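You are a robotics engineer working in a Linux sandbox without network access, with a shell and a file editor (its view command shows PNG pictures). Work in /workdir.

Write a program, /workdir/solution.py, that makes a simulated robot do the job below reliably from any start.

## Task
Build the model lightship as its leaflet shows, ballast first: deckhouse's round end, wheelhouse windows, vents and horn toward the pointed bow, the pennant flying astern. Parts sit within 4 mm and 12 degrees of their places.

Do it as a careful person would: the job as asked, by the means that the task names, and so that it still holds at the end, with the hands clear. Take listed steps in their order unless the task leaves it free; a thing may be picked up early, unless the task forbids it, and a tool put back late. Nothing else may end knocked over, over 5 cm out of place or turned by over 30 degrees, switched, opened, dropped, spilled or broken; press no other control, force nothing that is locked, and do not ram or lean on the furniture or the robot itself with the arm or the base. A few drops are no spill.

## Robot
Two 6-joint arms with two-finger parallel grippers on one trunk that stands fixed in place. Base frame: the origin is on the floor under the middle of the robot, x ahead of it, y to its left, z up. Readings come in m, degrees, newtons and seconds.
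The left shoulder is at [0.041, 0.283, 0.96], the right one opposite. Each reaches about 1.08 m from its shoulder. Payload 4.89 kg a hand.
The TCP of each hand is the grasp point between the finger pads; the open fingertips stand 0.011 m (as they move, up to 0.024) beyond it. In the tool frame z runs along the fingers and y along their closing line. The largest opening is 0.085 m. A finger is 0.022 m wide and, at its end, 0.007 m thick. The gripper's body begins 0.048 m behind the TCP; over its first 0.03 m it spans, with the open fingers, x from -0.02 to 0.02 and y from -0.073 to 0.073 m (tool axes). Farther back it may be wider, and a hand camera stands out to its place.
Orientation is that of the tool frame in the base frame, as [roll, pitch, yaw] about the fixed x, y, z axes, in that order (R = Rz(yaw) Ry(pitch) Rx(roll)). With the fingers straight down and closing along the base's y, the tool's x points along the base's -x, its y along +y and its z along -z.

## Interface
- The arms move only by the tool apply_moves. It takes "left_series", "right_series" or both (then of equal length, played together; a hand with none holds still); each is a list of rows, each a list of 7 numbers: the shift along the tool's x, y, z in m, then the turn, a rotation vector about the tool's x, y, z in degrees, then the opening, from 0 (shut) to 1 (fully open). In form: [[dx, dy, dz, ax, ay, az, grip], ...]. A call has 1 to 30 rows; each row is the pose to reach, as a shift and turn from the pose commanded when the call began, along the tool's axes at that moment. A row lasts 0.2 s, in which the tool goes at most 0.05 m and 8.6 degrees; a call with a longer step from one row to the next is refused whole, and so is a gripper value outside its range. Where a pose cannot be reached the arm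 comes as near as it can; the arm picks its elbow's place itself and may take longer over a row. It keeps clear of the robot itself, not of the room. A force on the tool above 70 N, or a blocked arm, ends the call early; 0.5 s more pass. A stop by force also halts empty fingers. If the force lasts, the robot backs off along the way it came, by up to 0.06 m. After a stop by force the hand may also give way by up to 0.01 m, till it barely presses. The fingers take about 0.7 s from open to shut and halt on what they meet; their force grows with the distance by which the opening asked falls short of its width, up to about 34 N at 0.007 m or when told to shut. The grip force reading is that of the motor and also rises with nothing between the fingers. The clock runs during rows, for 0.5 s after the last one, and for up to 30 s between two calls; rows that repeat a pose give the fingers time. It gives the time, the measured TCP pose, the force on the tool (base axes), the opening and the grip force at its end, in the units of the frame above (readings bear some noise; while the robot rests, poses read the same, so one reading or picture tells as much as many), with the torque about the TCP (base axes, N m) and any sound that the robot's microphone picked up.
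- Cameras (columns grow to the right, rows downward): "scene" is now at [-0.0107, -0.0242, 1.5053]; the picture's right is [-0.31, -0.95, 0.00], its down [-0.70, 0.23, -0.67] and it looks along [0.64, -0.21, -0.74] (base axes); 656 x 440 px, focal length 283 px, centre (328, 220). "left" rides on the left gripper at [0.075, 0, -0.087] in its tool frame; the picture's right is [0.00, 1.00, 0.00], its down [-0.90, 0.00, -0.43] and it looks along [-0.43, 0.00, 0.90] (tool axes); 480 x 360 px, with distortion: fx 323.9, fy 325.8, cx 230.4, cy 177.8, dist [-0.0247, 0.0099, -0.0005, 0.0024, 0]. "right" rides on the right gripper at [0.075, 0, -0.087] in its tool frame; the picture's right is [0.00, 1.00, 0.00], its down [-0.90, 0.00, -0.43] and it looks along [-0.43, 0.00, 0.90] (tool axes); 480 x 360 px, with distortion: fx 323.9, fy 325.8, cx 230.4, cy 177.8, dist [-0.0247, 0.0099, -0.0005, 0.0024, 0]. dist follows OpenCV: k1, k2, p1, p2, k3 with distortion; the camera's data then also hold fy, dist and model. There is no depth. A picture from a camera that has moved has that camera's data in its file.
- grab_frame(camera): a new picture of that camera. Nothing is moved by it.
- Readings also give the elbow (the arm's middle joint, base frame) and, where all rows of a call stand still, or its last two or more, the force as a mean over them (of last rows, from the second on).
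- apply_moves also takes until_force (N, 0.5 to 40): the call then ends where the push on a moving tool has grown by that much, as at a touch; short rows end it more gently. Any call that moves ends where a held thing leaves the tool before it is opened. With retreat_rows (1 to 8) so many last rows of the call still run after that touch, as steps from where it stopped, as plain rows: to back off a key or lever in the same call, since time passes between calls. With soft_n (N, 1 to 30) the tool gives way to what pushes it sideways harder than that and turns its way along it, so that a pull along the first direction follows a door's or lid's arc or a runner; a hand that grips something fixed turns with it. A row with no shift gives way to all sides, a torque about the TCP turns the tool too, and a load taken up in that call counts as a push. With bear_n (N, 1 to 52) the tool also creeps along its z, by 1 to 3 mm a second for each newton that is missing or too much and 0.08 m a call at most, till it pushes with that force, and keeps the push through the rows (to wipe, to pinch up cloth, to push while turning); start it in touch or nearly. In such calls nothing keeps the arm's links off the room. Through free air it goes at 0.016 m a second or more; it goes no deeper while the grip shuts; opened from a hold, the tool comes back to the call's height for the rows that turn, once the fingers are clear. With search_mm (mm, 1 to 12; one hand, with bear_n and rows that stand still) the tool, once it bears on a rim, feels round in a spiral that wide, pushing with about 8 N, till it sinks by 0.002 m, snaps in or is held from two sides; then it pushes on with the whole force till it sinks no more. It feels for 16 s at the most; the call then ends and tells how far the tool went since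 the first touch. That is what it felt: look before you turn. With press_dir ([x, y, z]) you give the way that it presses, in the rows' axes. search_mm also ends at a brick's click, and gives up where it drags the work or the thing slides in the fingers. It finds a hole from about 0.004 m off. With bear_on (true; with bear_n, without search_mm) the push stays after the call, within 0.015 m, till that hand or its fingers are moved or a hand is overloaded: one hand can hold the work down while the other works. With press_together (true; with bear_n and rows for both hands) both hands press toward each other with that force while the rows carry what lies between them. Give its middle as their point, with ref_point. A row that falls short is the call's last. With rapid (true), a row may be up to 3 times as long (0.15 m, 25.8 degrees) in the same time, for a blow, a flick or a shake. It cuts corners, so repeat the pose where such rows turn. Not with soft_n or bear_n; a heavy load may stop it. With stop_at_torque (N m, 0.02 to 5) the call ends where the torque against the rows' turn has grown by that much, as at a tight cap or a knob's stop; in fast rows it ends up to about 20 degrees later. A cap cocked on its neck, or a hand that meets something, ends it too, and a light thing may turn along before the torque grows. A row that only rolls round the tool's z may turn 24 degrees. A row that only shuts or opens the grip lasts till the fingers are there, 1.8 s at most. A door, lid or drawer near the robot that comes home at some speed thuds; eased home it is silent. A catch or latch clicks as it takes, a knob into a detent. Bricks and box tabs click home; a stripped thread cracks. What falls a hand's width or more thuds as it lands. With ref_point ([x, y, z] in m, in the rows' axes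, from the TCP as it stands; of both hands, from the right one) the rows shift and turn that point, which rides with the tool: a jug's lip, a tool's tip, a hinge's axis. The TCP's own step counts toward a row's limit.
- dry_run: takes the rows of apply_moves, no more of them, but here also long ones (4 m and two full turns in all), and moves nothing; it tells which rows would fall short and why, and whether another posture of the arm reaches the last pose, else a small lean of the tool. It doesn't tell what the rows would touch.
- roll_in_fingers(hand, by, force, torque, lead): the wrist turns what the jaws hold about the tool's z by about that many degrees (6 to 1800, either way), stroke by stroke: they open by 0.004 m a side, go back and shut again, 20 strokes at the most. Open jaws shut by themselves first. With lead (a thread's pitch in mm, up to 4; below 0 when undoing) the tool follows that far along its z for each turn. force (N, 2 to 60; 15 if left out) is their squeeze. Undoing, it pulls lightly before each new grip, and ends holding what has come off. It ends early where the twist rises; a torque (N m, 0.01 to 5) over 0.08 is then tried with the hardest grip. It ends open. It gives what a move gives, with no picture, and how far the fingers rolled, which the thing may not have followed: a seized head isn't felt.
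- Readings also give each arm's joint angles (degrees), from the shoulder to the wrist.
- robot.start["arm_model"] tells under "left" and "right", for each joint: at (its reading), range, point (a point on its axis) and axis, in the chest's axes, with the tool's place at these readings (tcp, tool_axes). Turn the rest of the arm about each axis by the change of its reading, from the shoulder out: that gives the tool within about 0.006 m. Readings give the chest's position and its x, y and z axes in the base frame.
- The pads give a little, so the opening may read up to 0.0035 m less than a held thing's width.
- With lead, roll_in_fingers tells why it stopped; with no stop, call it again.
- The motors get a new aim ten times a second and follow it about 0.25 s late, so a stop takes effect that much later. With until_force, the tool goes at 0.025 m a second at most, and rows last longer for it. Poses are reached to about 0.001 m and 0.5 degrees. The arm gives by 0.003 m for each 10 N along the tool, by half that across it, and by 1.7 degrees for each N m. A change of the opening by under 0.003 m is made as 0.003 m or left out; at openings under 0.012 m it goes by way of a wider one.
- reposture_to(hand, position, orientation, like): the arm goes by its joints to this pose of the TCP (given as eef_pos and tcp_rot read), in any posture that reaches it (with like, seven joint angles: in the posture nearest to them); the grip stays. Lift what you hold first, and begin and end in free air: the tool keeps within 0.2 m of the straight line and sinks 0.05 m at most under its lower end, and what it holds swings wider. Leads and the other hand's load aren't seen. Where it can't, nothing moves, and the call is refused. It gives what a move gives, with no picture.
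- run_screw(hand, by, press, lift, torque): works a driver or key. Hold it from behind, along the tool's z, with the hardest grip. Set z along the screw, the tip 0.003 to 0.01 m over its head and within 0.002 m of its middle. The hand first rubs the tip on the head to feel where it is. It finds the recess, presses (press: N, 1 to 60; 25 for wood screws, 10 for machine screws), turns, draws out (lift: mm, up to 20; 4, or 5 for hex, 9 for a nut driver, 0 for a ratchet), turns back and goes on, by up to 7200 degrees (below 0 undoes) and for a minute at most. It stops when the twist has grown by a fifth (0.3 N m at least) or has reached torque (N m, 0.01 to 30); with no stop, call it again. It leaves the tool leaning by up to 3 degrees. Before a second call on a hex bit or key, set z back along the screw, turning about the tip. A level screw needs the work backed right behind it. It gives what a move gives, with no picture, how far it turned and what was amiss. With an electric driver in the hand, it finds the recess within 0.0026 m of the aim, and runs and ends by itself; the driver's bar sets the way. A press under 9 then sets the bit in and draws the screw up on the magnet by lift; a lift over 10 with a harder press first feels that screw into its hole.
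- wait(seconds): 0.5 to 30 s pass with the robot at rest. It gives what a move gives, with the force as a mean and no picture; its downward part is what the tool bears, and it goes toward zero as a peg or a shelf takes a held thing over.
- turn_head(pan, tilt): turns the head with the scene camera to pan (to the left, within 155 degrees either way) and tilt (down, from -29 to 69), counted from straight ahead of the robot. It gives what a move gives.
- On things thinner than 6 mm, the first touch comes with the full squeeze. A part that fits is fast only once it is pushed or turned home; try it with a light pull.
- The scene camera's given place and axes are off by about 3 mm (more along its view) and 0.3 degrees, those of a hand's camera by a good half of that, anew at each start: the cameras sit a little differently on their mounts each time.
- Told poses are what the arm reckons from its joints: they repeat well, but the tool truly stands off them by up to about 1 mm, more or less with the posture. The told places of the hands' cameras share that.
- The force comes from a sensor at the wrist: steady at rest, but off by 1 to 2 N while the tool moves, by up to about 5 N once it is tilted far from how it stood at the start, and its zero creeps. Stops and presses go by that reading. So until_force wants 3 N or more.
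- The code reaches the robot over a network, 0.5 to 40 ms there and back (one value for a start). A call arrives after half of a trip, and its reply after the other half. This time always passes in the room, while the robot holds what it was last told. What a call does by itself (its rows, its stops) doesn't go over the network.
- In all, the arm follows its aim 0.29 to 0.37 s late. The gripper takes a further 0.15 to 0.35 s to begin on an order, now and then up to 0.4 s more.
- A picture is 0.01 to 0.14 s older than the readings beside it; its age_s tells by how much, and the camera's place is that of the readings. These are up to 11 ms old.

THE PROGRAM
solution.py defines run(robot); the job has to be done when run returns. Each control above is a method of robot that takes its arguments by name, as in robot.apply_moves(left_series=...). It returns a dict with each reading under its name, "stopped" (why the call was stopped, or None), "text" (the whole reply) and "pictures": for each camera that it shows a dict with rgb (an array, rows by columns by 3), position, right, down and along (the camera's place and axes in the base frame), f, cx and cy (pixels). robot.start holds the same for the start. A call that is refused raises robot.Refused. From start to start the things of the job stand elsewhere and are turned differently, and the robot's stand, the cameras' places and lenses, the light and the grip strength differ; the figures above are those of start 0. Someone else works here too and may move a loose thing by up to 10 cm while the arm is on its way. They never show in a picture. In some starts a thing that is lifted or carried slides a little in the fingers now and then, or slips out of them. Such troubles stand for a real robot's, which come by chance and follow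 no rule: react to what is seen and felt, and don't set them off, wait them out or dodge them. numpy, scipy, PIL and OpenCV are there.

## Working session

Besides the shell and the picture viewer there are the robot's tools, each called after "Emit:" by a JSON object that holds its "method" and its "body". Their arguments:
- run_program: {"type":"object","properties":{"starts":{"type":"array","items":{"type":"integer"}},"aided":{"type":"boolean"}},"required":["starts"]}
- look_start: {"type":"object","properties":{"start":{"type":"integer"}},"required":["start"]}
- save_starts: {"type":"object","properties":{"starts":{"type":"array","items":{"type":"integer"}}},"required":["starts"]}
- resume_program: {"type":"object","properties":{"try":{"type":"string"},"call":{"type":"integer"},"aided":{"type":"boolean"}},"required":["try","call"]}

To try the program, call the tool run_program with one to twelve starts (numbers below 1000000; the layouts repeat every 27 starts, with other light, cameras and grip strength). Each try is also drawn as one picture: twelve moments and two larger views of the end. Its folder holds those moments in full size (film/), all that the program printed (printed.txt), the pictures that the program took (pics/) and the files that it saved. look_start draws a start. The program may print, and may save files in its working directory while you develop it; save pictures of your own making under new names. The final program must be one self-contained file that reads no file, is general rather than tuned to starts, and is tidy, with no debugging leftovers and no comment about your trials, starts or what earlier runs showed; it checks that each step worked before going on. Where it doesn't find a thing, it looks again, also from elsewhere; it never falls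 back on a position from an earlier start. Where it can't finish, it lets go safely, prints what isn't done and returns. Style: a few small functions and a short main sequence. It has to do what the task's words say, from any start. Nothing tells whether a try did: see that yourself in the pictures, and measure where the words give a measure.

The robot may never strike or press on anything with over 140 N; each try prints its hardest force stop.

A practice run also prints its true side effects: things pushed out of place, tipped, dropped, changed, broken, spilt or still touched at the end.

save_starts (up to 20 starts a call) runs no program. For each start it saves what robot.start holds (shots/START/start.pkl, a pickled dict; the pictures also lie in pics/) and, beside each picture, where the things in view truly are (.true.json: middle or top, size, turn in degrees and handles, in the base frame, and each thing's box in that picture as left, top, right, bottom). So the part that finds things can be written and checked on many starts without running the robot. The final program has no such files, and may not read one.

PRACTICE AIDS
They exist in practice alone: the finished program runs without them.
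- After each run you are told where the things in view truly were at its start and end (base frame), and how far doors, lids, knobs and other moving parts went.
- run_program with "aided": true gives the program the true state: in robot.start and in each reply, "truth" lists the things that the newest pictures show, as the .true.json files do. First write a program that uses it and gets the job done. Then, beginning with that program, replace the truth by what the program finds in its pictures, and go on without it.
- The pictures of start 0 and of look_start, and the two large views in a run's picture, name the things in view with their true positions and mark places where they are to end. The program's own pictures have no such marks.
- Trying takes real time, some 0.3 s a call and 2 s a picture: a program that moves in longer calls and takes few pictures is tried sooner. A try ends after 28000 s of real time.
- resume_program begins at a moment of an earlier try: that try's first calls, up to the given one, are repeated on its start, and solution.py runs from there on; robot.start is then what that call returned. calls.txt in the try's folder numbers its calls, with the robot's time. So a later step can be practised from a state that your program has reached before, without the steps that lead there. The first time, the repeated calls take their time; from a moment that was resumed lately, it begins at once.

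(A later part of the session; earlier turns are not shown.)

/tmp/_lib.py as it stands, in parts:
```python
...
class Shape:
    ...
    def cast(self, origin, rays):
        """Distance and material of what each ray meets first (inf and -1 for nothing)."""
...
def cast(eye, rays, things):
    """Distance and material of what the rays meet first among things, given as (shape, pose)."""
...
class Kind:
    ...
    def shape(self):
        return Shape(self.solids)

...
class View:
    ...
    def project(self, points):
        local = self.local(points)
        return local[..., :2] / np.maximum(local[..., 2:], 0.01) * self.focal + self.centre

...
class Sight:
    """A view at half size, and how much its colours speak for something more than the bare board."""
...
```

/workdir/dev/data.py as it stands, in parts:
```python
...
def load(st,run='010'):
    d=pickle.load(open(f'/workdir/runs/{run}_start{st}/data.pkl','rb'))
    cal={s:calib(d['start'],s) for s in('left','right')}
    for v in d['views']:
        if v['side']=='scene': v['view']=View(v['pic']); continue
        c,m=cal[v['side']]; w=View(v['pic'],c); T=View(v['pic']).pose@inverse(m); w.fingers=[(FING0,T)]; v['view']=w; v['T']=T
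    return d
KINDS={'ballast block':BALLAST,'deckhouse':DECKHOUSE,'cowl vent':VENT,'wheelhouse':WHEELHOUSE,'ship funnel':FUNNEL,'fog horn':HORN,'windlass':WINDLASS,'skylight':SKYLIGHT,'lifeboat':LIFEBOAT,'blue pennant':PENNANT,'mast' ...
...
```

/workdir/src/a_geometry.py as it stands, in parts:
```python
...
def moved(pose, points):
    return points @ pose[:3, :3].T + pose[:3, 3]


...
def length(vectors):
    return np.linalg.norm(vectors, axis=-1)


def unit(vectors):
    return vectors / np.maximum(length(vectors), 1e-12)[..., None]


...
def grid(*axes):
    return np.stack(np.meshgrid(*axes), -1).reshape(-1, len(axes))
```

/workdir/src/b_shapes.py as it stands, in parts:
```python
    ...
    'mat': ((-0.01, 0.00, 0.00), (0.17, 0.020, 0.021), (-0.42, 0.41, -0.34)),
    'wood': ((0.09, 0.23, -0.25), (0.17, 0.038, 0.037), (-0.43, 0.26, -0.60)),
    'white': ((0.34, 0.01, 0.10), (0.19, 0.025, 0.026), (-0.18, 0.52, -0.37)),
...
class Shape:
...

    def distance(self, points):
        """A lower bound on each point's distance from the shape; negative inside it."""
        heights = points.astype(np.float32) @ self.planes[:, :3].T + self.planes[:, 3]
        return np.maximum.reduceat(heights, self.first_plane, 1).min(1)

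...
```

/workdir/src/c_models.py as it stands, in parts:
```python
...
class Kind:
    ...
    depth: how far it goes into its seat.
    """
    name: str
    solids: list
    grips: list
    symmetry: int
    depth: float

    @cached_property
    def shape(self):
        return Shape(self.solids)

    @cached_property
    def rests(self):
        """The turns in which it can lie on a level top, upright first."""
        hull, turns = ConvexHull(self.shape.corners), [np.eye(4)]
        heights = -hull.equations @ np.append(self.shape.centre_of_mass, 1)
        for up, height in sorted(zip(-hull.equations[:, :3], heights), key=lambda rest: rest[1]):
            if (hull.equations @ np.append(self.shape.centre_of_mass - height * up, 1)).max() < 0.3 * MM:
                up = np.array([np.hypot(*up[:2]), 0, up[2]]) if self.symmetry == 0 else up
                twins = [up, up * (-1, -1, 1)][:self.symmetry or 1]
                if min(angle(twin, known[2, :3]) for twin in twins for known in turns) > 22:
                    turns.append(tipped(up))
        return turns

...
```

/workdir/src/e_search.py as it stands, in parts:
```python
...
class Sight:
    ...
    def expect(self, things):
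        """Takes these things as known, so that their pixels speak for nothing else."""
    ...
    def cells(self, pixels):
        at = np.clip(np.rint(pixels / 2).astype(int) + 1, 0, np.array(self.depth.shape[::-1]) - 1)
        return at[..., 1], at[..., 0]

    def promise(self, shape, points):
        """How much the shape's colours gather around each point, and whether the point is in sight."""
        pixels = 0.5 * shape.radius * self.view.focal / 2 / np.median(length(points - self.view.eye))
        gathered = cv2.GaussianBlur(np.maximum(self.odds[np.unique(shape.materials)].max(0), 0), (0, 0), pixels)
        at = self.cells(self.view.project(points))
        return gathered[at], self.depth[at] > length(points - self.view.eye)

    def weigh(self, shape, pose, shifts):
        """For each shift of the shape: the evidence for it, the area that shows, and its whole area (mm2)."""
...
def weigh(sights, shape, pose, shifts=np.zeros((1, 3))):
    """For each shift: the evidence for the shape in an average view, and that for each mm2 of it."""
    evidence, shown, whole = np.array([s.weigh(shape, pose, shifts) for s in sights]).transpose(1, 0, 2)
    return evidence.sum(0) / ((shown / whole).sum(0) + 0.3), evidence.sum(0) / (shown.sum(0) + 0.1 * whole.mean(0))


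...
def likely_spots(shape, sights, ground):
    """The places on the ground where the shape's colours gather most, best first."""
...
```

```bash
cd /workdir; cat src/e_search.py src/f_arm.py; cat /tmp/a.py; cat dev/lib.py dev/data.py
```

```text
# ---------------------------------------------------------------- finding by colour

BACKGROUNDS = {'mat': ['mat'], 'wood': ['wood', 'peg'], 'green': ['green'], 'table': ['wood', 'floor', 'cloth']}


def colour_odds(image, mat_colour):
    """The log likelihood of each material in the palette, at every pixel."""
    tone = np.log((image + 6) / (mat_colour + 6)) @ np.array([[0, 1, 0], [1, -1, -1], [0, 0, 1]])
    odds = []
    for mean, spread, (a, b, c) in PALETTE.values():
        whiten = np.linalg.cholesky(np.linalg.inv(np.outer(spread, spread) * [[1, a, b], [a, 1, c], [b, c, 1]]))
        odds.append(np.log(np.diag(whiten).prod()) - 4.5 * np.log1p(np.sum(((tone - mean) @ whiten) ** 2, -1) / 6))
    return np.array(odds, np.float32)


class Sight:
    """A view at half size, and how much its colours speak for something more than the bare board."""

    def __init__(self, view, board, mat_colour):
        self.view, image = view, view.image[::2, ::2]
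        self.rays = view.rays(grid(np.arange(0, view.size[0], 2), np.arange(0, view.size[1], 2)))
        self.bare = [a.reshape(image.shape[:2]) for a in cast(view.eye, self.rays, board + view.fingers)]
        mat = self.bare[1] == MATERIALS.index('mat')
        self.mat_colour = np.median(image[mat], 0) if mat.mean() > 0.1 else mat_colour
        self.colours = colour_odds(image, self.mat_colour)
        self.layers = {}
        self.expect([])

    def expect(self, things):
        """Takes these things as known, so that their pixels speak for nothing else."""
        depth, seen = (a.copy() for a in self.bare)
        for shape, pose in things:
            key = shape, pose.tobytes()
            if key not in self.layers:
                met, what = cast(self.view.eye, self.rays, [(shape, pose)])
                self.layers[key] = np.flatnonzero(what >= 0), met[what >= 0], what[what >= 0]
            at, met, what = self.layers[key]
            first = met < depth.flat[at]
            depth.flat[at[first]], seen.flat[at[first]] = met[first], what[first]
        background, plain = np.full(seen.shape, -np.inf, np.float32), np.zeros(seen.shape, bool)
        for name, looks in BACKGROUNDS.items():
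            here = seen == MATERIALS.index(name)
            odds = self.colours[[MATERIALS.index(look) for look in looks]].max(0)
            background, plain = np.where(grown(here), np.maximum(background, odds), background), plain | here
        background = np.where(grown(~plain), self.colours.max(0), background)
        self.odds = np.pad(np.clip(self.colours - background, -3, 3), ((0, 0), (1, 1), (1, 1)))
        self.depth = np.pad(depth, 1)

    def cells(self, pixels):
        at = np.clip(np.rint(pixels / 2).astype(int) + 1, 0, np.array(self.depth.shape[::-1]) - 1)
        return at[..., 1], at[..., 0]

    def promise(self, shape, points):
        """How much the shape's colours gather around each point, and whether the point is in sight."""
        pixels = 0.5 * shape.radius * self.view.focal / 2 / np.median(length(points - self.view.eye))
        gathered = cv2.GaussianBlur(np.maximum(self.odds[np.unique(shape.materials)].max(0), 0), (0, 0), pixels)
        at = self.cells(self.view.project(points))
        return gathered[at], self.depth[at] > length(points - self.view.eye)

    def weigh(self, shape, pose, shifts):
        """For each shift of the shape: the evidence for it, the area that shows, and its whole area (mm2)."""
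        view, centre = self.view, moved(pose, shape.middle)
        spacing = max(2 * MM, shape.radius / 25)
        steps = np.arange(-shape.radius, shape.radius, spacing) * view.focal / max(view.local(centre)[2], 0.05)
        pixels = view.project(centre) + 1.1 * grid(steps, steps)
        distance, material = cast(view.eye, view.rays(pixels), [(shape, pose)])
        hit, area = material >= 0, (1.1 * spacing / MM) ** 2
        rows, columns = self.cells(pixels[hit] + (view.project(centre + shifts) - view.project(centre))[:, None])
        farther = length(centre + shifts - view.eye) - length(centre - view.eye)
        shows = self.depth[rows, columns] > distance[hit] + farther[:, None] - 4 * MM
        evidence = (self.odds[material[hit], rows, columns] * shows).sum(1)
        return area * np.array([evidence, shows.sum(1), np.full(len(shifts), hit.sum() + 1e-6)])


def grown(mask):
    return cv2.dilate(mask.astype(np.uint8), np.ones((3, 3))) > 0


def weigh(sights, shape, pose, shifts=np.zeros((1, 3))):
    """For each shift: the evidence for the shape in an average view, and that for each mm2 of it."""
    evidence, shown, whole = np.array([s.weigh(shape, pose, shifts) for s in sights]).transpose(1, 0, 2)
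    return evidence.sum(0) / ((shown / whole).sum(0) + 0.3), evidence.sum(0) / (shown.sum(0) + 0.1 * whole.mean(0))


@dataclass
class Match:
    """A fitted pose, with how well the colours (-3 to 3) and the edges (0 to 1) agree."""
    pose: np.ndarray
    evidence: float
    colours: float
    edges: float

    @property
    def rank(self):
        return self.evidence * self.edges ** 2


def match(shape, pose, sights, others, slack, spreads=(2, 1, 0.5, 0.3)):
    pose, edges = fit(shape, pose, [s.view for s in sights], slack, others, spreads)
    evidence, colours = weigh(sights, shape, pose)
    return Match(pose, evidence[0], colours[0], edges)


def likely_spots(shape, sights, ground):
    """The places on the ground where the shape's colours gather most, best first."""
    gathered, shown = np.array([s.promise(shape, ground + 0.5 * shape.radius * UP) for s in sights]).transpose(1, 0, 2)
    promise = (gathered * shown).sum(0) / (shown.sum(0) + 0.3)
    while promise.max() > 0.1:
        spot = ground[promise.argmax()]
        promise[length(ground - spot) < max(shape.radius, 25 * MM)] = 0
        yield spot


def standing(shape, turned, spot):
    """The pose in which the turned shape stands on the spot."""
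    middle, lowest = moved(turned, shape.middle), moved(turned, shape.corners)[:, 2].min()
    return shift(*(spot - (middle[0], middle[1], lowest))) @ turned


def guesses(kind, spot, sights, rests):
    """The poses around a spot that the colours back best."""
    shape, found = kind.shape, []
    steps = np.linspace(-1, 1, 15) * max(20 * MM, 0.45 * shape.radius)
    shifts = grid(steps, steps, [0])
    for rest in rests:
        span = 360 if rest[2, 2] < 0.99 else 360 / kind.symmetry if kind.symmetry else 1
        for yaw in np.arange(0, span, 10 if shape.radius > 0.05 else 18):
            pose = standing(shape, turn('z', yaw) @ rest, spot)
            evidence, _ = weigh(sights, shape, pose, shifts)
            found.append((evidence.max(), shift(*shifts[evidence.argmax()]) @ pose))
    found.sort(key=lambda guess: -guess[0])
    return [pose for evidence, pose in found[:8] if evidence > max(0, 0.6 * found[0][0])]


def best_sights(sights, shape, centre, count=3):
    """The sights that show most of a thing at that place."""
    around = centre + 0.5 * shape.radius * grid((-1, 0, 1), (-1, 0, 1), (0, 1))
    shares = [np.mean(s.depth[s.cells(s.view.project(around))] > length(around - s.view.eye)) for s in sights]
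    order = np.argsort([-share / length(centre - s.view.eye) for share, s in zip(shares, sights)])
    return [sights[i] for i in order[:count] if shares[i] > 0.3]


# ---------------------------------------------------------------- arms

SHOULDER = np.array([0.06, 0.42, 0.96])
UPPER_ARM, FOREARM, WRIST_ASIDE, WRIST_LINK, HAND = 0.425, 0.392, 0.134, 0.1, 0.242
JOINT_RANGE = np.array([[-70, -30, 14, 25, 28, -172], [80, 100, 148, 215, 152, 172]])
MAX_OPENING = 0.085
DOWN = turn('y', 180)


def solve_joints(sign, pose):
    """Joint angles for a tool pose, elbow up; sign is 1 for the left arm, -1 for the right."""
    x, y, z = pose[:3, :3].T
    wrist = pose[:3, 3] - HAND * z - SHOULDER * (1, sign, 1)
    aside = np.arcsin(min(1, WRIST_ASIDE / np.hypot(*wrist[:2])))
    pan = np.arctan2(wrist[1], wrist[0]) + sign * aside
    out, across = np.array([[np.cos(pan), np.sin(pan), 0], [-np.sin(pan), np.cos(pan), 0]])
    link = unit(np.cross(z, across))
    ahead, above = (wrist - WRIST_LINK * link) @ out, wrist[2] - WRIST_LINK * link[2]
    bend = (ahead ** 2 + above ** 2 - UPPER_ARM ** 2 - FOREARM ** 2) / (2 * UPPER_ARM * FOREARM)
    elbow = np.arccos(np.clip(bend, -1, 1))
    lift = np.arctan2(ahead, above) - np.arctan2(FOREARM * np.sin(elbow), UPPER_ARM + FOREARM * bend)
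    pitch = lift + elbow + np.arctan2(link[2], link @ out)
    swing = np.arccos(np.clip(-sign * z @ across, -1, 1))
    return np.degrees([-sign * pan, lift, elbow, pitch, swing, sign * np.arctan2(-y @ link, -x @ link)])


def arm_chain(sign, joints):
    """The tool pose, and points along the arm from the elbow to the wrist."""
    pan, lift, elbow, pitch, swing, roll = np.radians(joints)
    out = np.array([np.cos(pan), -sign * np.sin(pan), 0])
    up = np.array([0, 0, 1.0])
    across = np.cross(up, out)
    upper, fore, link = (np.sin(a) * out + np.cos(a) * up
                         for a in (lift, lift + elbow, lift + elbow - pitch + np.pi / 2))
    first = SHOULDER * (1, sign, 1) + UPPER_ARM * upper
    second = first + FOREARM * fore
    third = second - sign * WRIST_ASIDE * across
    wrist = third + WRIST_LINK * link
    z = np.sin(swing) * np.cross(across, link) - sign * np.cos(swing) * across
    x = -np.cos(roll) * link + sign * np.sin(roll) * np.cross(z, link)
    pose = shift(*(wrist + HAND * z))
    pose[:3, :3] = np.column_stack([x, np.cross(z, x), z])
    return pose, np.vstack([np.linspace(first, second, 5), third, wrist, wrist + 0.06 * z])


def in_range(joints):
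    return bool(np.all((JOINT_RANGE[0] <= joints) & (joints <= JOINT_RANGE[1])))


import sys,time; sys.path.insert(0,'dev')
from data import *
from itertools import islice
for k in KINDS.values(): print(k.name,len(k.shape.skin),[tuple(r[2,:3].round(2).tolist()) for r in k.rests])
Hs,GT=pickle.load(open('dev/gt.pkl','rb'))
order=[DECKHOUSE,FUNNEL,WHEELHOUSE,LIFEBOAT,SKYLIGHT,VENT,VENT,LANTERN,LANTERN,WINDLASS,HORN,PENNANT,BALLAST]
for s in map(int,sys.argv[1:]):
    d=load(s); H=Hs[s]; board=[(b,H) for b in BOARD_PIECES]; t=time.time()
    sights=[Sight(v['view'],board,np.array([100,100,80.])) for v in d['views'] if v['tag']=='survey']; print('sights',time.time()-t)
    g=moved(H,grid(np.arange(-500,501,5),np.arange(-250,230,5),[0])*MM); eye=H[:3,3]+10*UP; dist,_=cast(eye,unit(g-eye),board); ground=eye+unit(g-eye)*dist[:,None]
    known=[(MAST.shape,p) for n,p in GT[s] if n=='mast']
    for k in order:
        t=time.time()
        for x in sights: x.expect(known)
        res=[]
        for spot in islice(likely_spots(k.shape,sights,ground),3):
            ss=best_sights(sights,k.shape,spot+0.015*UP)
            if not ss: continue
            ms=[match(k.shape,p,ss,board[2:]+known,(4,4,3,8,8,12)) for p in guesses(k,spot,ss,k.rests)]
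            if ms: res.append((max(ms,key=lambda m:m.rank),len(ss)))
        b=max(res,key=lambda m:m[0].rank)[0]; known.append((k.shape,b.pose))
        def err(m):
            p=min([p for n,p in GT[s] if KINDS[n] is k],key=lambda p:length(p[:3,3]-m.pose[:3,3]))
            a=angle(p[:3,2],m.pose[:3,2]) if k.symmetry==0 else min(np.degrees(length(rotation_vector(inverse(p)@m.pose@turn('z',y)))) for y in(0,180)[:k.symmetry])
            return f'{length(moved(p,k.shape.middle)-moved(m.pose,k.shape.middle))*1000:.1f}mm {a:.0f}d'
        print(s,f'{k.name:10s} {time.time()-t:.1f}s',err(b),' | '.join(f'n{n} r{m.rank:.0f} c{m.colours:.1f} e{m.edges:.2f} {err(m)}' for m,n in res),flush=True)
import glob
_src=''.join(open(f).read() for f in sorted(glob.glob('/workdir/src/*.py')))
open('/tmp/_lib.py','w').write(_src)
exec(compile(_src,'/tmp/_lib.py','exec'))
np.set_printoptions(precision=2,suppress=True,linewidth=160)
def overlay(view,items,S=320,r=None,at=None,flip=False,text=''):
    shape,pose=items[0]
    c=moved(pose,shape.middle) if at is None else at
    uv=view.project(c); r=r or shape.radius*1.15*view.focal/view.local(c)[2]; k=S/2/r
    s=-1 if flip else 1
    M=np.array([[s*k,0,S/2-s*k*uv[0]],[0,s*k,S/2-s*k*uv[1]]])
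    im=cv2.warpAffine(np.clip(255*(view.image[...,::-1]/255)**0.75,0,255).astype('u1'),M,(S,S),flags=cv2.INTER_CUBIC)
    for (shape,pose),col in zip(items,[(0,255,0),(255,0,255),(255,255,0)]+[(0,255,255)]*30):
        p,t,w=shape.outline(moved(inverse(pose),view.eye)); P=moved(pose,p)
        if not len(P): continue
        ok=view.shows(P)
        for q,ww in zip(view.project(P)[ok]@M[:,:2].T+M[:,2],w[ok]):
            x,y=int(round(q[0])),int(round(q[1]))
            if 0<=x<S-1 and 0<=y<S-1: im[y:y+1+(S>300),x:x+1+(S>300)]=col
    cv2.putText(im,text,(3,12),0,0.42,(0,255,255),1)
    return im
def sheet(ims,cols=6,path='/tmp/m.png'):
    S=ims[0].shape[0]; M=np.zeros((S*((len(ims)+cols-1)//cols),S*cols,3),np.uint8)
    for k,i in enumerate(ims): M[k//cols*S:k//cols*S+S,k%cols*S:k%cols*S+S]=i
    cv2.imwrite(path,M)
def tcp_of(r,side):
    return shift(*r[side+'_eef_pos'])@turn('xyz',r[side+'_tcp_rot'])
def fit_params(make,params,obs,sigma,rounds=5,slack=(3,3,3,5,5,5),spreads=(1,0.7,0.5,0.4,0.3,0.3,0.3,0.3),spacing=1.5,prior=None):
    """obs: list of [pose,views,others,slack]; joint GN over params with poses eliminated"""
    names=list(params); p=np.array([params[n] for n in names],float); p0=p.copy()
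    for it in range(rounds):
        sp=spreads[it]*MM
        shape=Shape(make(**dict(zip(names,p))),spacing)
        alts=[]
        for k in range(len(p)):
            q=p.copy(); q[k]+=0.05; alts.append(make(**dict(zip(names,q))))
        base=make(**dict(zip(names,p))); V=np.vstack([s[1] for s in base])*MM; dV=np.array([(np.vstack([s[1] for s in a])*MM-V)/0.05 for a in alts])
        # displacement field of edge samples via segment end points
        segs=[];off=0
        for s in base:
            h=ConvexHull(s[1]*MM)
            for f,c in np.ndindex(h.neighbors.shape):
                nn=h.equations[[f,h.neighbors[f,c]],:3]
                if f<h.neighbors[f,c] and nn[0]@nn[1]<0.9999:
                    i,j=np.delete(h.simplices[f],c); cnt=int(np.ceil(length(h.points[j]-h.points[i])/(spacing*MM)))
                    segs+=[(off+i,off+j,(a+.5)/cnt) for a in range(cnt)]
            off+=len(s[1])
        segs=np.array(segs); I=segs[:,0].astype(int);J=segs[:,1].astype(int);A=segs[:,2:]
        dE=dV[:,I]*(1-A)+dV[:,J]*A
        from scipy.spatial import cKDTree
        tree=cKDTree(shape.edge)
        N=np.eye(len(p))/sigma**2; g=(p0-p)/sigma**2; sc=[]
        for o in obs:
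            if len(o)<5: o.append(o[0].copy())
            o[0],s_=fit(shape,o[0],o[1],o[3],o[2],spreads=(sp/MM*2,sp/MM)); sc.append(s_)
            n=np.zeros((6+len(p),)*2); b=np.zeros(6+len(p)); piv=moved(o[0],shape.middle)
            st=(np.array(o[3])*np.repeat([MM,np.pi/180],3))**-2.0
            n[:6,:6]+=np.diag(st); b[:6]-=st*np.append(piv-moved(o[4],shape.middle),rotation_vector(o[0]@inverse(o[4])))
            for v in o[1]:
                e=Edges(v,shape,o[0],2.5*sp,o[2])
                if not len(e.points): continue
                gaps,bk=e.match(o[0],sp); r=e.rates(o[0],piv); idx=tree.query(e.points)[1]
                Jp=np.einsum('kij,ij->ik',dE[:,idx]@o[0][:3,:3].T,r[:,:3]); Jf=np.hstack([r,Jp]); w=Jf.T*e.weights*bk
                n+=w@Jf; b+=w@gaps
            K=n[6:,:6]@np.linalg.inv(n[:6,:6]); N+=n[6:,6:]-K@n[:6,6:]; g+=b[6:]-K@b[:6]
        p=p+np.linalg.solve(N,g)
    return dict(zip(names,p.round(2).tolist())),np.sqrt(np.diag(np.linalg.inv(N))),np.array(sc)
import pickle
from lib import *
def _pad(material,ys,s):
    o=[(a*10.93,-25.75) for a in(1,-1)]+[(a*(6.13+4.8*np.cos(t)),6.77+4.8*np.sin(t)) for a in(1,-1) for t in np.radians([0,30,60,90])]
    return material,np.array([(x,s*y,z) for x,z in o for y in ys])
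PADS0=Shape([_pad(m,ys,s) for s in(1,-1) for m,ys in(('black',(42.54,44.06)),('other',(44.06,49.13)))])
FING0=Shape([box('black',12,(s*42,s*58),(-27,12.5)) for s in(1,-1)]+[box('black',(-14,14),(s*40,s*85),(-60,-20)) for s in(1,-1)],6)
def calib(start,side):
    v=View(start['pictures'][side]); T=tcp_of(start,side)
    p,s=max([fit(PADS0,T@shift(x*MM,0,z*MM),[v],(4,4,4,.2,.2,.2),spreads=(2,1,.4)) for x in(-1.5,1.5) for z in(-2,2)],key=lambda r:r[1])
    return inverse(v.pose)@T@inverse(p)@v.pose, inverse(T)@v.pose
def load(st,run='010'):
    d=pickle.load(open(f'/workdir/runs/{run}_start{st}/data.pkl','rb'))
    cal={s:calib(d['start'],s) for s in('left','right')}
    for v in d['views']:
        if v['side']=='scene': v['view']=View(v['pic']); continue
        c,m=cal[v['side']]; w=View(v['pic'],c); T=View(v['pic']).pose@inverse(m); w.fingers=[(FING0,T)]; v['view']=w; v['T']=T
    return d
KINDS={'ballast block':BALLAST,'deckhouse':DECKHOUSE,'cowl vent':VENT,'wheelhouse':WHEELHOUSE,'ship funnel':FUNNEL,'fog horn':HORN,'windlass':WINDLASS,'skylight':SKYLIGHT,'lifeboat':LIFEBOAT,'blue pennant':PENNANT,'mast':MAST,'masthead lantern':LANTERN}
def truth_poses(t):
    k=KINDS[t['name']]; out=[]
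    for a in ([0] if t['tilt']==0 else range(0,360,15)):
        for ya in ([0] if t['tilt']<60 else range(0,360,15)):
            R=turn('z',a)@turn('y',t['tilt'])@turn('z',-a+ya)
            if t['tilt']>=60 and abs(R[2,0])<.9:
                R=turn('z',t['yaw']-heading(R[:3,0]))@R
                if a: continue
            elif t['tilt']<60: R=turn('z',t['yaw']-heading(R[:3,0]))@R
            out.append(shift(*t['centre'])@R@shift(*-k.shape.middle))
    return out
```

```bash
cd /workdir; cat dev/collect.py; cat dev/mv.py; ls runs runs/010_start0 runs/010_start0/pics | head -80
```

```text
import sys,os,time,pickle
sys.path.insert(0,'/workdir/dev')
from mv import *
import lib
def run(robot):
    A={'left':Arm(robot,'left'),'right':Arm(robot,'right')}
    truth=robot.start['truth']
    ms=sorted([t for t in truth if t['name']=='mast'],key=lambda t:t['centre'][1])
    yaw=ms[0]['yaw']; H=lib.turn('z',yaw); H[:2,3]=np.array(ms[1]['centre'][:2])-H[:2,:2]@[-0.37,-0.12]
    out=[]
    def snap(a,tag):
        robot.wait(seconds=0.5); r=robot.wait(seconds=0.5) if False else None
        f=robot.grab_frame(camera=a.side); out.append(dict(tag=tag,side=a.side,pic=f['pictures'][a.side],truth=f['truth'],p=a.p,R=a.R))
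    def look(a,tg,d,az,el,tag):
        R=down(az)@Rot.from_euler('y',-(64.5-el),degrees=True).as_matrix()
        p=np.array(tg)-R@np.array([-0.43,0,0.903])*d-R@np.array([0.075,0,-0.087])
        T=np.eye(4);T[:3,:3]=R;T[:3,3]=p
        if not lib.in_range(lib.solve_joints(1 if a.side=='left' else -1,T)): print('skip',tag,az,el); return
        a.go(p,R); snap(a,tag)
    A['left'].go([0.35,0.55,1.1]); A['right'].go([0.35,-0.55,1.1])
    robot.turn_head(pan=0,tilt=45); f=robot.grab_frame(camera='scene'); out.append(dict(tag='scene',side='scene',pic=f['pictures']['scene'],truth=f['truth']))
    for side,sg in(('left',-1),('right',1)):
        a=A[side]
        for x,y,el in [(.42,-.17,80),(.25,-.17,80),(.08,-.17,80),(.08,-.04,62),(.2,.07,66),(.4,.07,66)]:
            look(a,lib.moved(H,np.array([sg*x,y,0.746])),0.33,yaw+90,el,'survey')
        for x,az,el in [(.12,0,80),(.12,-70,65),(.12,70,65),(0,0,55)]:
            look(a,lib.moved(H,np.array([sg*x,0,0.83])),0.22,yaw+90+az,el,'hull')
        a.go([0.5,-sg*0.4,1.05],down(0))
        for t in truth:
            if 'size' not in t or 'lightship' in t['name']: continue
            c=np.array(t['centre'])
            if (lib.moved(lib.inverse(H),c)[0]>0)!=(sg>0): continue
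            for az,el in [(0,80),(-60,58),(60,58)]:
                look(a,c,0.235 if t['name']!='deckhouse' else 0.26,az,el,t['name'])
        a.go([0.35,-sg*0.55,1.1],down(0))
    pickle.dump(dict(H=H,views=out,start=robot.start),open('data.pkl','wb'))
import numpy as np, time
from scipy.spatial.transform import Rotation as Rot
def rpy(a): return Rot.from_euler('xyz',a,degrees=True).as_matrix()
class Arm:
    def __init__(s,robot,side):
        s.robot=robot; s.side=side; s.r=robot.start; s.sync(robot.start); s.g=robot.start[side+'_grip_width']/0.085; s.g=min(s.g,1)
    def sync(s,r):
        s.p=np.array(r[s.side+'_eef_pos']); s.R=rpy(r[s.side+'_tcp_rot'])
    def go(s,p,R=None,g=None,step=0.045,astep=8,hold=0,**kw):
        R=s.R if R is None else R; g=s.g if g is None else g
        p=np.array(p,float)
        d=s.R.T@(p-s.p); w=Rot.from_matrix(s.R.T@R).as_rotvec(degrees=True)
        n=int(max(1,np.ceil(np.linalg.norm(d)/step),np.ceil(np.linalg.norm(w)/astep)))
        if n>28:
            s.go((s.p+p)/2,s.R@Rot.from_rotvec(w/2,degrees=True).as_matrix(),g,step,astep)
            return s.go(p,R,g,step,astep,hold,**kw)
        rows=[[*(d*k/n),*(w*k/n),g] for k in range(1,n+1)]
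        rows+=[rows[-1]]*hold
        rows=[[float(x) for x in r] for r in rows]
        r=s.robot.apply_moves(**{s.side+'_series':rows},**kw)
        s.r=r; s.g=g
        s.p=p; s.R=R
        if r['stopped'] or np.linalg.norm(np.array(r[s.side+'_eef_pos'])-p)>0.004:
            print('stopped',r['stopped'],p,r[s.side+'_eef_pos']); s.sync(r); s.bad=getattr(s,'bad',0)+1; assert s.bad<8
        return r
    def look(s,target,dist,az=0,el=64.5):
        # camera looks at target; az = heading of the view, el = down angle
        R=down(az)@Rot.from_euler('y',-(64.5-el),degrees=True).as_matrix()
        along=R@np.array([-0.43,0,0.903])
        cam=np.array(target)-along*dist
        s.go(cam-R@np.array([0.075,0,-0.087]),R)
        return s.robot.grab_frame(camera=s.side)['pictures'][s.side]
def down(az): return Rot.from_euler('z',az,degrees=True).as_matrix()@np.diag([-1.,1,-1])
runs:
002_start1
004_start1
005_start1
006_start10
007_start24
008_start24
009_start2
010_start0
010_start4
010_start5
010_start6

runs/010_start0:
calls.txt
data.pkl
film
film.png
pics
printed.txt
solution.py

runs/010_start0/pics:
000_left.json
000_left.png
000_right.json
000_right.png
000_scene.json
000_scene.png
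005_scene.json
005_scene.png
008_left.json
008_left.png
012_left.json
012_left.png
015_left.json
015_left.png
019_left.json
019_left.png
022_left.json
022_left.png
026_left.json
026_left.png
029_left.json
029_left.png
033_left.json
033_left.png
036_left.json
036_left.png
041_left.json
041_left.png
045_left.json
045_left.png
049_left.json
049_left.png
052_left.json
052_left.png
056_left.json
056_left.png
060_left.json
060_left.png
063_left.json
063_left.png
067_left.json
067_left.png
071_left.json
071_left.png
074_left.json
074_left.png
078_left.json
078_left.png
082_left.json
082_left.png
085_left.json
085_left.png
089_left.json
089_left.png
093_left.json
093_left.png
096_left.json
```

View /workdir/start0/pics/000_scene.png

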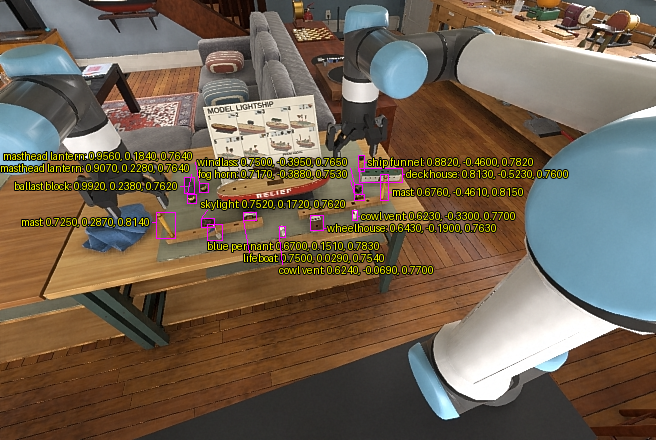

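```bash
cd /workdir; export OMP_NUM_THREADS=1; cat > /tmp/b.py <<'E'
import sys,time; sys.path.insert(0,'dev')
from data import *
Hs,GT=pickle.load(open('dev/gt.pkl','rb'))
s=int(sys.argv[1]); d=load(s); H=Hs[s]; board=[(b,H) for b in BOARD_PIECES]
sights=[Sight(v['view'],board,np.array([100,100,80.])) for v in d['views'] if v['tag']=='survey']
ims=[]
idx=[MATERIALS.index(m) for m in ('white','black','grey','brass','yellow','orange','brown','blue','green','pane','lens')]
for x in sights:
    im=np.clip(255*(x.view.image[::2,::2,::-1]/255)**.75,0,255).astype('u1')
    f=np.clip(x.odds[idx].max(0)[1:-1,1:-1],0,3)*85
    ims.append(np.vstack([im,np.dstack([f]*3).astype('u1')]))
while len(ims)<12: ims.append(ims[0]*0)
cv2.imwrite('/tmp/m.png',np.vstack([np.hstack(ims[:6]),np.hstack(ims[6:])]))
E
python3 /tmp/b.py 0
```

```text
(no output)
```

View /tmp/m.png

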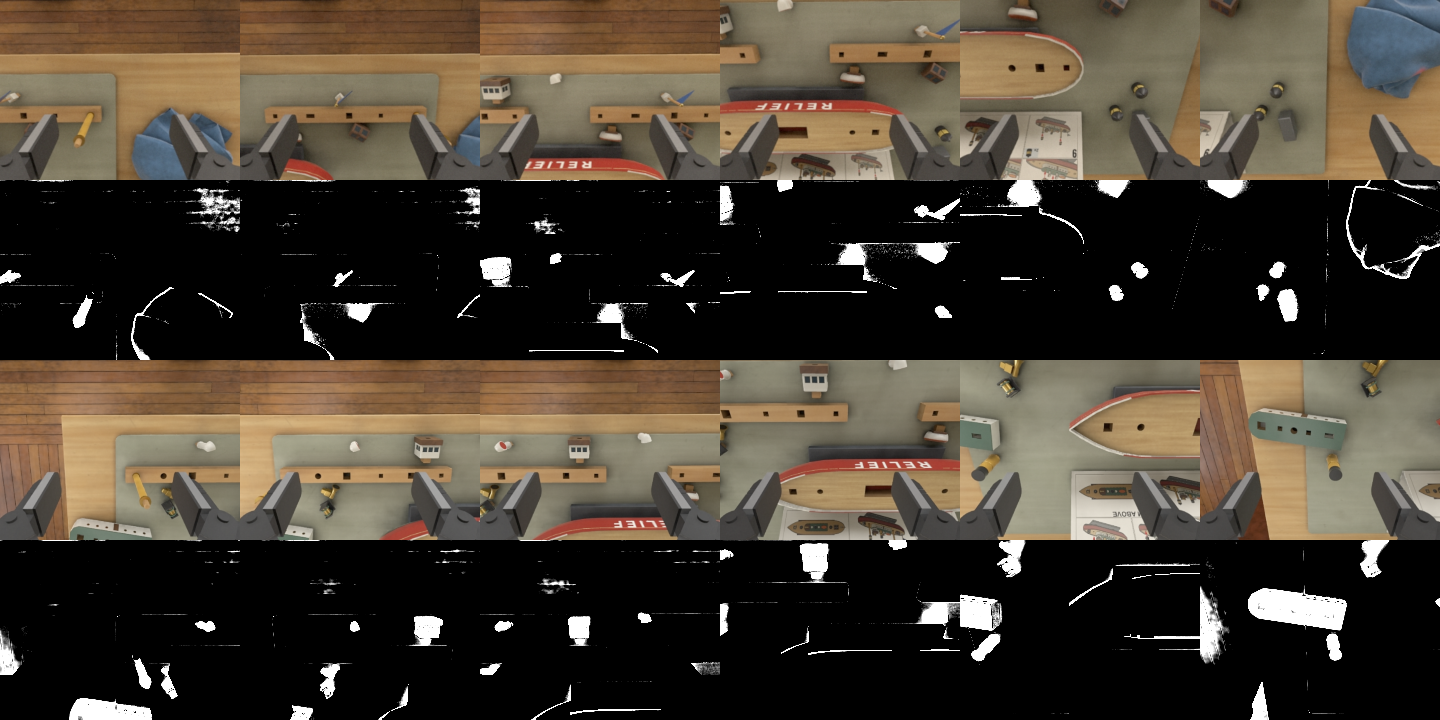

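```bash
cd /workdir; export OMP_NUM_THREADS=1; cat dev/palette.py; cat > /tmp/c.py <<'E'
import sys,time; sys.path.insert(0,'dev')
from data import *
Hs,GT=pickle.load(open('dev/gt.pkl','rb'))
for s in (0,4,5,6):
  d=load(s); H=Hs[s]; board=[(b,H) for b in BOARD_PIECES]
  T={'mat':[],'wood':[]}
  for v in d['views']:
    if v['tag']!='survey': continue
    x=Sight(v['view'],board,np.array([100,100,80.]))
    _,m=cast(x.view.eye,x.rays,board+x.view.fingers+[(KINDS[n].shape,p) for n,p in GT[s]]); m=m.reshape(180,240)
    tone=np.log((x.view.image[::2,::2]+6)/(x.mat_colour+6))@np.array([[0, 1, 0], [1, -1, -1], [0, 0, 1]])
    for k in T:
      ok=cv2.erode((m==MATERIALS.index(k)).astype('u1'),np.ones((5,5)))>0
      T[k].append(tone[ok])
  for k in T:
    t=np.vstack(T[k])
    print(s,k,x.mat_colour)
    for lo in np.arange(-1.2,0.3,0.2):
        q=t[(t[:,0]>lo)&(t[:,0]<lo+.2)]
        if len(q)>20: print(f'   {lo:.1f} n{len(q)}',q.mean(0),q.std(0).round(3).tolist())
E
python3 /tmp/c.py 2>&1 | cut -c1-110
```

```text
import sys; sys.path.insert(0,'/workdir/dev')
from data import *
X=np.load('/tmp/col.npy'); names=('mat','wood','white','black','grey','brass','yellow','orange','red','brown','blue','green','pane','hole','pad','lens','paper','peg')
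F=np.column_stack([X[:,1],X[:,0]-X[:,1],X[:,2]-X[:,1]])
G={n:F[X[:,3]==k] for k,n in enumerate(names) if (X[:,3]==k).sum()>10}
Hs,GT=pickle.load(open('/workdir/dev/gt.pkl','rb')); cl=[];fl=[]
for s in(0,4,5,6):
    d=load(s); H=Hs[s]
    for v in d['views']:
        if v['tag']!='survey': continue
        w=v['view']
        def grab(xr,yr,z):
            g=np.stack(np.meshgrid(np.arange(*xr,4),np.arange(*yr,4),[z]),-1).reshape(-1,3)*MM; P=moved(H,g); ok=w.shows(P,[(b,H) for b in BOARD_PIECES[1:]])
            return sample(w.image,w.project(P[ok])[None])[0] if ok.sum()>5 else np.zeros((0,3))
        ref=np.median(grab((-410,410),(-190,310),0),0)
        for out,c in((cl,grab((-600,-490),(-70,20),15)),(fl,grab((-500,500),(-400,-260),-6))):
            L=np.log(c+6)-np.log(ref+6); out.append(np.column_stack([L[:,1],L[:,0]-L[:,1],L[:,2]-L[:,1]]))
G['cloth']=np.vstack(cl); G['floor']=np.vstack(fl)
for n,f in G.items():
    m=np.median(f,0); C=np.cov(f.T)
    for _ in range(20):
        q=np.einsum('ij,jk,ik->i',f-m,np.linalg.inv(C),f-m); w=(6+3)/(6+q); m=w@f/w.sum(); C=((f-m).T*w)@(f-m)/len(f)
    C+=np.diag([.08,.012,.012])**2; sd=np.sqrt(np.diag(C)); r=(C/np.outer(sd,sd))[[0,0,1],[1,2,2]]
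    print(f"    '{n}': (({m[0]:.2f}, {m[1]:.2f}, {m[2]:.2f}), ({sd[0]:.2f}, {sd[1]:.3f}, {sd[2]:.3f}), ({r[0]:.2f}, {r[1]:.2f}, {r[2]:.2f})),")
0 mat [110.32 107.49  87.05]
   -1.2 n53 [-1.06  0.02 -0.04] [0.042, 0.031, 0.051]
   -1.0 n211 [-0.89  0.05 -0.04] [0.057, 0.125, 0.04]
   -0.8 n783 [-0.67  0.04 -0.04] [0.055, 0.1, 0.039]
   -0.6 n4311 [-0.47  0.03 -0.04] [0.054, 0.033, 0.037]
   -0.4 n16738 [-0.28  0.02 -0.02] [0.056, 0.027, 0.028]
   -0.2 n46820 [-0.08  0.   -0.  ] [0.057, 0.012, 0.016]
   -0.0 n79450 [ 0.09 -0.01  0.01] [0.052, 0.01, 0.011]
   0.2 n2776 [ 0.22 -0.02  0.02] [0.014, 0.008, 0.008]
0 wood [110.32 107.49  87.05]
   -0.6 n62 [-0.47  0.49 -0.23] [0.055, 0.181, 0.084]
   -0.4 n282 [-0.27  0.31 -0.23] [0.05, 0.115, 0.062]
   -0.2 n3808 [-0.05  0.27 -0.27] [0.046, 0.041, 0.039]
   -0.0 n15706 [ 0.1   0.23 -0.26] [0.056, 0.036, 0.03]
   0.2 n8995 [ 0.28  0.18 -0.22] [0.053, 0.015, 0.026]
4 mat [105.41 101.68  80.37]
   -1.0 n56 [-0.86 -0.   -0.02] [0.042, 0.023, 0.045]
   -0.8 n277 [-0.68  0.01 -0.02] [0.055, 0.06, 0.044]
   -0.6 n2925 [-0.46  0.02 -0.04] [0.047, 0.03, 0.035]
   -0.4 n17377 [-0.28  0.02 -0.02] [0.053, 0.022, 0.027]
   -0.2 n45953 [-0.08 -0.   -0.  ] [0.057, 0.015, 0.018]
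   -0.0 n74049 [ 0.08 -0.01  0.01] [0.051, 0.011, 0.015]
   0.2 n10820 [ 0.24 -0.02  0.01] [0.027, 0.008, 0.014]
4 wood [105.41 101.68  80.37]
   -0.8 n113 [-0.68  0.83 -0.15] [0.045, 0.066, 0.056]
   -0.6 n60 [-0.51  0.62 -0.17] [0.066, 0.188, 0.094]
   -0.4 n274 [-0.28  0.3  -0.27] [0.054, 0.106, 0.055]
   -0.2 n3011 [-0.06  0.27 -0.28] [0.046, 0.04, 0.037]
   -0.0 n14470 [ 0.11  0.24 -0.26] [0.054, 0.035, 0.031]
   0.2 n11999 [ 0.28  0.19 -0.22] [0.053, 0.022, 0.025]
5 mat [108.28 106.96  85.67]
   -1.0 n76 [-0.88  0.03 -0.02] [0.054, 0.126, 0.041]
   -0.8 n270 [-0.67  0.03 -0.02] [0.054, 0.098, 0.04]
   -0.6 n2714 [-0.46  0.03 -0.04] [0.048, 0.033, 0.031]
   -0.4 n18820 [-0.28  0.02 -0.03] [0.056, 0.023, 0.026]
   -0.2 n45907 [-0.09  0.   -0.01] [0.058, 0.016, 0.018]
   -0.0 n77597 [ 0.09 -0.01  0.01] [0.051, 0.01, 0.01]
   0.2 n6685 [ 0.24 -0.02  0.01] [0.025, 0.01, 0.008]
5 wood [108.28 106.96  85.67]
   -0.6 n70 [-0.49  0.71 -0.12] [0.057, 0.06, 0.047]
   -0.4 n183 [-0.29  0.45 -0.17] [0.057, 0.139, 0.103]
   -0.2 n2073 [-0.04  0.28 -0.27] [0.04, 0.038, 0.046]
   -0.0 n14634 [ 0.1   0.24 -0.26] [0.054, 0.039, 0.029]
   0.2 n12125 [ 0.28  0.19 -0.23] [0.049, 0.011, 0.026]
6 mat [107.7  108.68  89.36]
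   -1.0 n88 [-0.87  0.03 -0.03] [0.057, 0.117, 0.045]
   -0.8 n421 [-0.67  0.03 -0.03] [0.058, 0.091, 0.04]
   -0.6 n4810 [-0.46  0.02 -0.04] [0.051, 0.036, 0.03]
   -0.4 n19244 [-0.29  0.02 -0.03] [0.057, 0.028, 0.028]
   -0.2 n42036 [-0.08 -0.   -0.  ] [0.057, 0.016, 0.017]
   -0.0 n77704 [ 0.09 -0.01  0.01] [0.053, 0.013, 0.01]
   0.2 n7601 [ 0.22 -0.02  0.01] [0.02, 0.009, 0.008]
6 wood [107.7  108.68  89.36]
   -0.6 n90 [-0.47  0.66 -0.13] [0.038, 0.037, 0.051]
   -0.4 n138 [-0.26  0.36 -0.21] [0.05, 0.141, 0.085]
   -0.2 n1888 [-0.06  0.27 -0.26] [0.051, 0.048, 0.048]
   -0.0 n14335 [ 0.11  0.24 -0.26] [0.054, 0.037, 0.029]
   0.2 n12032 [ 0.28  0.18 -0.23] [0.052, 0.016, 0.027]
```

```bash
cd /workdir; export OMP_NUM_THREADS=1; python3 - <<'E'
import re
p='src/b_shapes.py'; s=open(p).read()
s=s.replace("""    'wood': (""","""    'shade': ((-0.45, 0.025, -0.04), (0.15, 0.025, 0.033), (-0.20, 0.10, -0.60)),
    'wood': (""",1)
s=s.replace('''    def distance(self, points):''','''    @cached_property
    def areas(self):
        """How much of each material shows from an average direction."""
        steps, step = np.linspace(-self.radius, self.radius, 30, retstep=True)
        shown = np.array([self.cast(self.middle + axes[2], unit(grid(steps, steps, [-1]) @ axes))[1]
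                          for axes in Rotation.random(20, 0).as_matrix()])
        return np.bincount(shown[shown >= 0]) * step ** 2 / len(shown)

    def distance(self, points):''',1)
open(p,'w').write(s)
p='src/e_search.py'; s=open(p).read()
s=s.replace("'mat': ['mat'],","'mat': ['mat', 'shade'],")
a=s.index("    def promise("); b=s.index("    def weigh(self")
s=s[:a]+'''    def promise(self, shape, points):
        """The share of the shape's colours that is found around each point, and whether it is in sight."""
        at, spread = self.cells(self.view.project(points)), 0.5 * shape.radius
        shows = self.depth[at] > length(points - self.view.eye)
        pixels = spread * self.view.focal / 2 / max(self.view.eye[2] - points[:, 2].min(), 0.15)
        best, found = self.odds.max(0), np.zeros(len(points))
        for material in np.flatnonzero(shape.areas):
            marks = np.float32(self.odds[material] > np.maximum(best - 1, 1))
            area = cv2.GaussianBlur(marks, (0, 0), pixels)[at] * 2 * np.pi * spread ** 2
            found += shape.areas[material] * np.tanh(area / shape.areas[material])
        return found / shape.areas.sum(), shows

'''+s[b:]
s=s.replace("self.odds = np.pad(np.clip(self.colours - background, -3, 3),","self.odds = np.pad(self.colours - background,")
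s=s.replace("evidence = (self.odds[material[hit], rows, columns] * shows).sum(1)","evidence = (np.clip(self.odds[material[hit], rows, columns], -3, 3) * shows).sum(1)")
s=s.replace("ground + 0.5 * shape.radius * UP","ground + min(0.5 * shape.radius, 20 * MM) * UP")
s=s.replace("while promise.max() > 0.1:","while promise.max() > 0.05:")
open(p,'w').write(s)
E
cat > /tmp/a2.py <<'E'
import sys,time; sys.path.insert(0,'dev')
from data import *
from itertools import islice
Hs,GT=pickle.load(open('dev/gt.pkl','rb'))
order=[DECKHOUSE,WHEELHOUSE,FUNNEL,BALLAST,SKYLIGHT,LIFEBOAT,WINDLASS,LANTERN,VENT,PENNANT,HORN]
for s in map(int,sys.argv[1:]):
    d=load(s); H=Hs[s]; board=[(b,H) for b in BOARD_PIECES]; t=time.time()
    sights=[Sight(v['view'],board,np.array([100,100,80.])) for v in d['views'] if v['tag']=='survey']
    g=moved(H,grid(np.arange(-500,501,5),np.arange(-250,230,5),[0])*MM); eye=H[:3,3]+10*UP; dist,_=cast(eye,unit(g-eye),board); ground=eye+unit(g-eye)*dist[:,None]
    known=[(MAST.shape,p) for n,p in GT[s] if n=='mast']
    for k in order:
        t=time.time()
        for x in sights: x.expect(known)
        out=[]
        for spot in islice(likely_spots(k.shape,sights,ground),5):
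            n,p=min(GT[s],key=lambda g:length((moved(g[1],KINDS[g[0]].shape.middle)-spot)[:2]))
            e=length((moved(p,KINDS[n].shape.middle)-spot)[:2])*1000
            out.append(f"{'*' if KINDS[n] is k and e<25 else ''}{n[-8:]} {e:.0f}")
        print(s,f'{k.name:10s} {time.time()-t:.1f}s',' | '.join(out))
        known+=[(k.shape,p) for n,p in GT[s] if KINDS[n] is k]
E
python3 /tmp/a2.py 0 4 5 6
```

```text
0 deckhouse  0.4s *eckhouse 2 | p funnel 69 | eckhouse 94 | p funnel 28 | eckhouse 93
0 wheelhouse 0.2s *eelhouse 9 | lifeboat 4 | skylight 3 | eelhouse 27 | eelhouse 40
0 funnel     0.1s *p funnel 17 | fog horn 13 | p funnel 43 | p funnel 57 | lifeboat 5
0 ballast    0.1s *st block 5 | st block 31 | st block 41 | st block 38 | st block 42
0 skylight   0.1s *skylight 3 | lifeboat 3 | skylight 26 | skylight 27 |  lantern 151
0 lifeboat   0.2s *lifeboat 3 | owl vent 3 |  pennant 12 | lifeboat 29 | owl vent 2
0 windlass   0.2s *windlass 5 |  lantern 150 |  lantern 4 |  lantern 148 |  lantern 127
0 lantern    0.1s * lantern 2 | * lantern 3 | fog horn 7 | * lantern 24 | * lantern 24
0 cowl vent  0.2s *owl vent 3 | *owl vent 4 |  pennant 12 | *owl vent 24 | *owl vent 24
0 pennant    0.2s * pennant 8 |  lantern 148 | mast 129 |  lantern 177 | mast 108
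0 fog horn   0.1s *fog horn 2 | *fog horn 25 | windlass 14 | fog horn 27 | *fog horn 24
4 deckhouse  0.3s *eckhouse 2 | eckhouse 88 | p funnel 82 | eelhouse 17 | eckhouse 91
4 wheelhouse 0.2s skylight 3 | *eelhouse 9 | eelhouse 45 | owl vent 3 | st block 19
4 funnel     0.1s *p funnel 7 |  lantern 2 | windlass 2 | st block 11 |  lantern 4
4 ballast    0.1s *st block 3 | st block 33 | st block 39 | st block 35 | st block 36
4 skylight   0.1s *skylight 3 | skylight 27 |  lantern 161 |  lantern 174 | mast 110
4 lifeboat   0.1s owl vent 2 | *lifeboat 5 | lifeboat 27 |  pennant 16 | owl vent 1
4 windlass   0.1s  lantern 2 | *windlass 2 |  lantern 8 |  lantern 156 |  lantern 163
4 lantern    0.1s * lantern 2 | * lantern 8 | * lantern 18 |  lantern 31 | fog horn 7
4 cowl vent  0.2s *owl vent 2 | *owl vent 5 |  pennant 16 | *owl vent 25 | owl vent 28
4 pennant    0.2s  lantern 154 | * pennant 11 |  lantern 171 | mast 121 | mast 101
4 fog horn   0.1s *fog horn 9 | *fog horn 17 | fog horn 31 | *fog horn 23 | fog horn 36
5 deckhouse  0.3s *eckhouse 24 | p funnel 63 | eckhouse 116 | mast 53 | eelhouse 35
5 wheelhouse 0.2s lifeboat 1 | *eelhouse 4 | skylight 4 | eelhouse 37 | owl vent 1
5 funnel     0.1s *p funnel 3 |  lantern 1 | windlass 6 | skylight 2 | p funnel 44
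5 ballast    0.1s *st block 5 | st block 32 | st block 39 | st block 37 | st block 42
5 skylight   0.1s *skylight 2 | lifeboat 6 | skylight 27 |  lantern 162 | skylight 32
5 lifeboat   0.1s *lifeboat 1 | owl vent 4 | owl vent 1 |  pennant 15 | lifeboat 31
5 windlass   0.1s *windlass 1 |  lantern 1 |  lantern 162 | mast 157 |  lantern 159
5 lantern    0.1s * lantern 7 | * lantern 2 |  lantern 25 | fog horn 5 |  lantern 25
5 cowl vent  0.2s *owl vent 3 | *owl vent 1 |  pennant 10 | owl vent 28 | *owl vent 24
5 pennant    0.2s  lantern 166 | * pennant 10 | mast 126 |  lantern 164 | mast 109
5 fog horn   0.1s *fog horn 5 | fog horn 29 | *fog horn 22 | *fog horn 23 | fog horn 30
6 deckhouse  0.3s eckhouse 26 | eckhouse 69 | eckhouse 94 | eckhouse 87 | eelhouse 14
6 wheelhouse 0.2s *eelhouse 9 | skylight 3 | owl vent 25 | owl vent 4 | eelhouse 36
6 funnel     0.1s *p funnel 1 |  lantern 10 | st block 18 | windlass 3 |  lantern 2
6 ballast    0.1s *st block 3 | st block 35 | st block 38 | st block 34 | st block 39
6 skylight   0.1s *skylight 3 | *skylight 22 |  pennant 130 | skylight 26 | mast 177
6 lifeboat   0.1s owl vent 4 |  pennant 10 | *lifeboat 8 | owl vent 1 | *lifeboat 24
6 windlass   0.1s  lantern 1 | *windlass 3 |  lantern 2 |  lantern 181 | mast 156
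6 lantern    0.1s * lantern 1 | * lantern 2 |  lantern 29 | * lantern 25 | fog horn 3
6 cowl vent  0.2s *owl vent 6 | *owl vent 1 |  pennant 14 | eelhouse 24 | owl vent 29
6 pennant    0.2s * pennant 10 | mast 173 | mast 129 | mast 108 |  lantern 203
6 fog horn   0.1s *fog horn 8 | *fog horn 17 | fog horn 34 | *fog horn 22 | *fog horn 24
```

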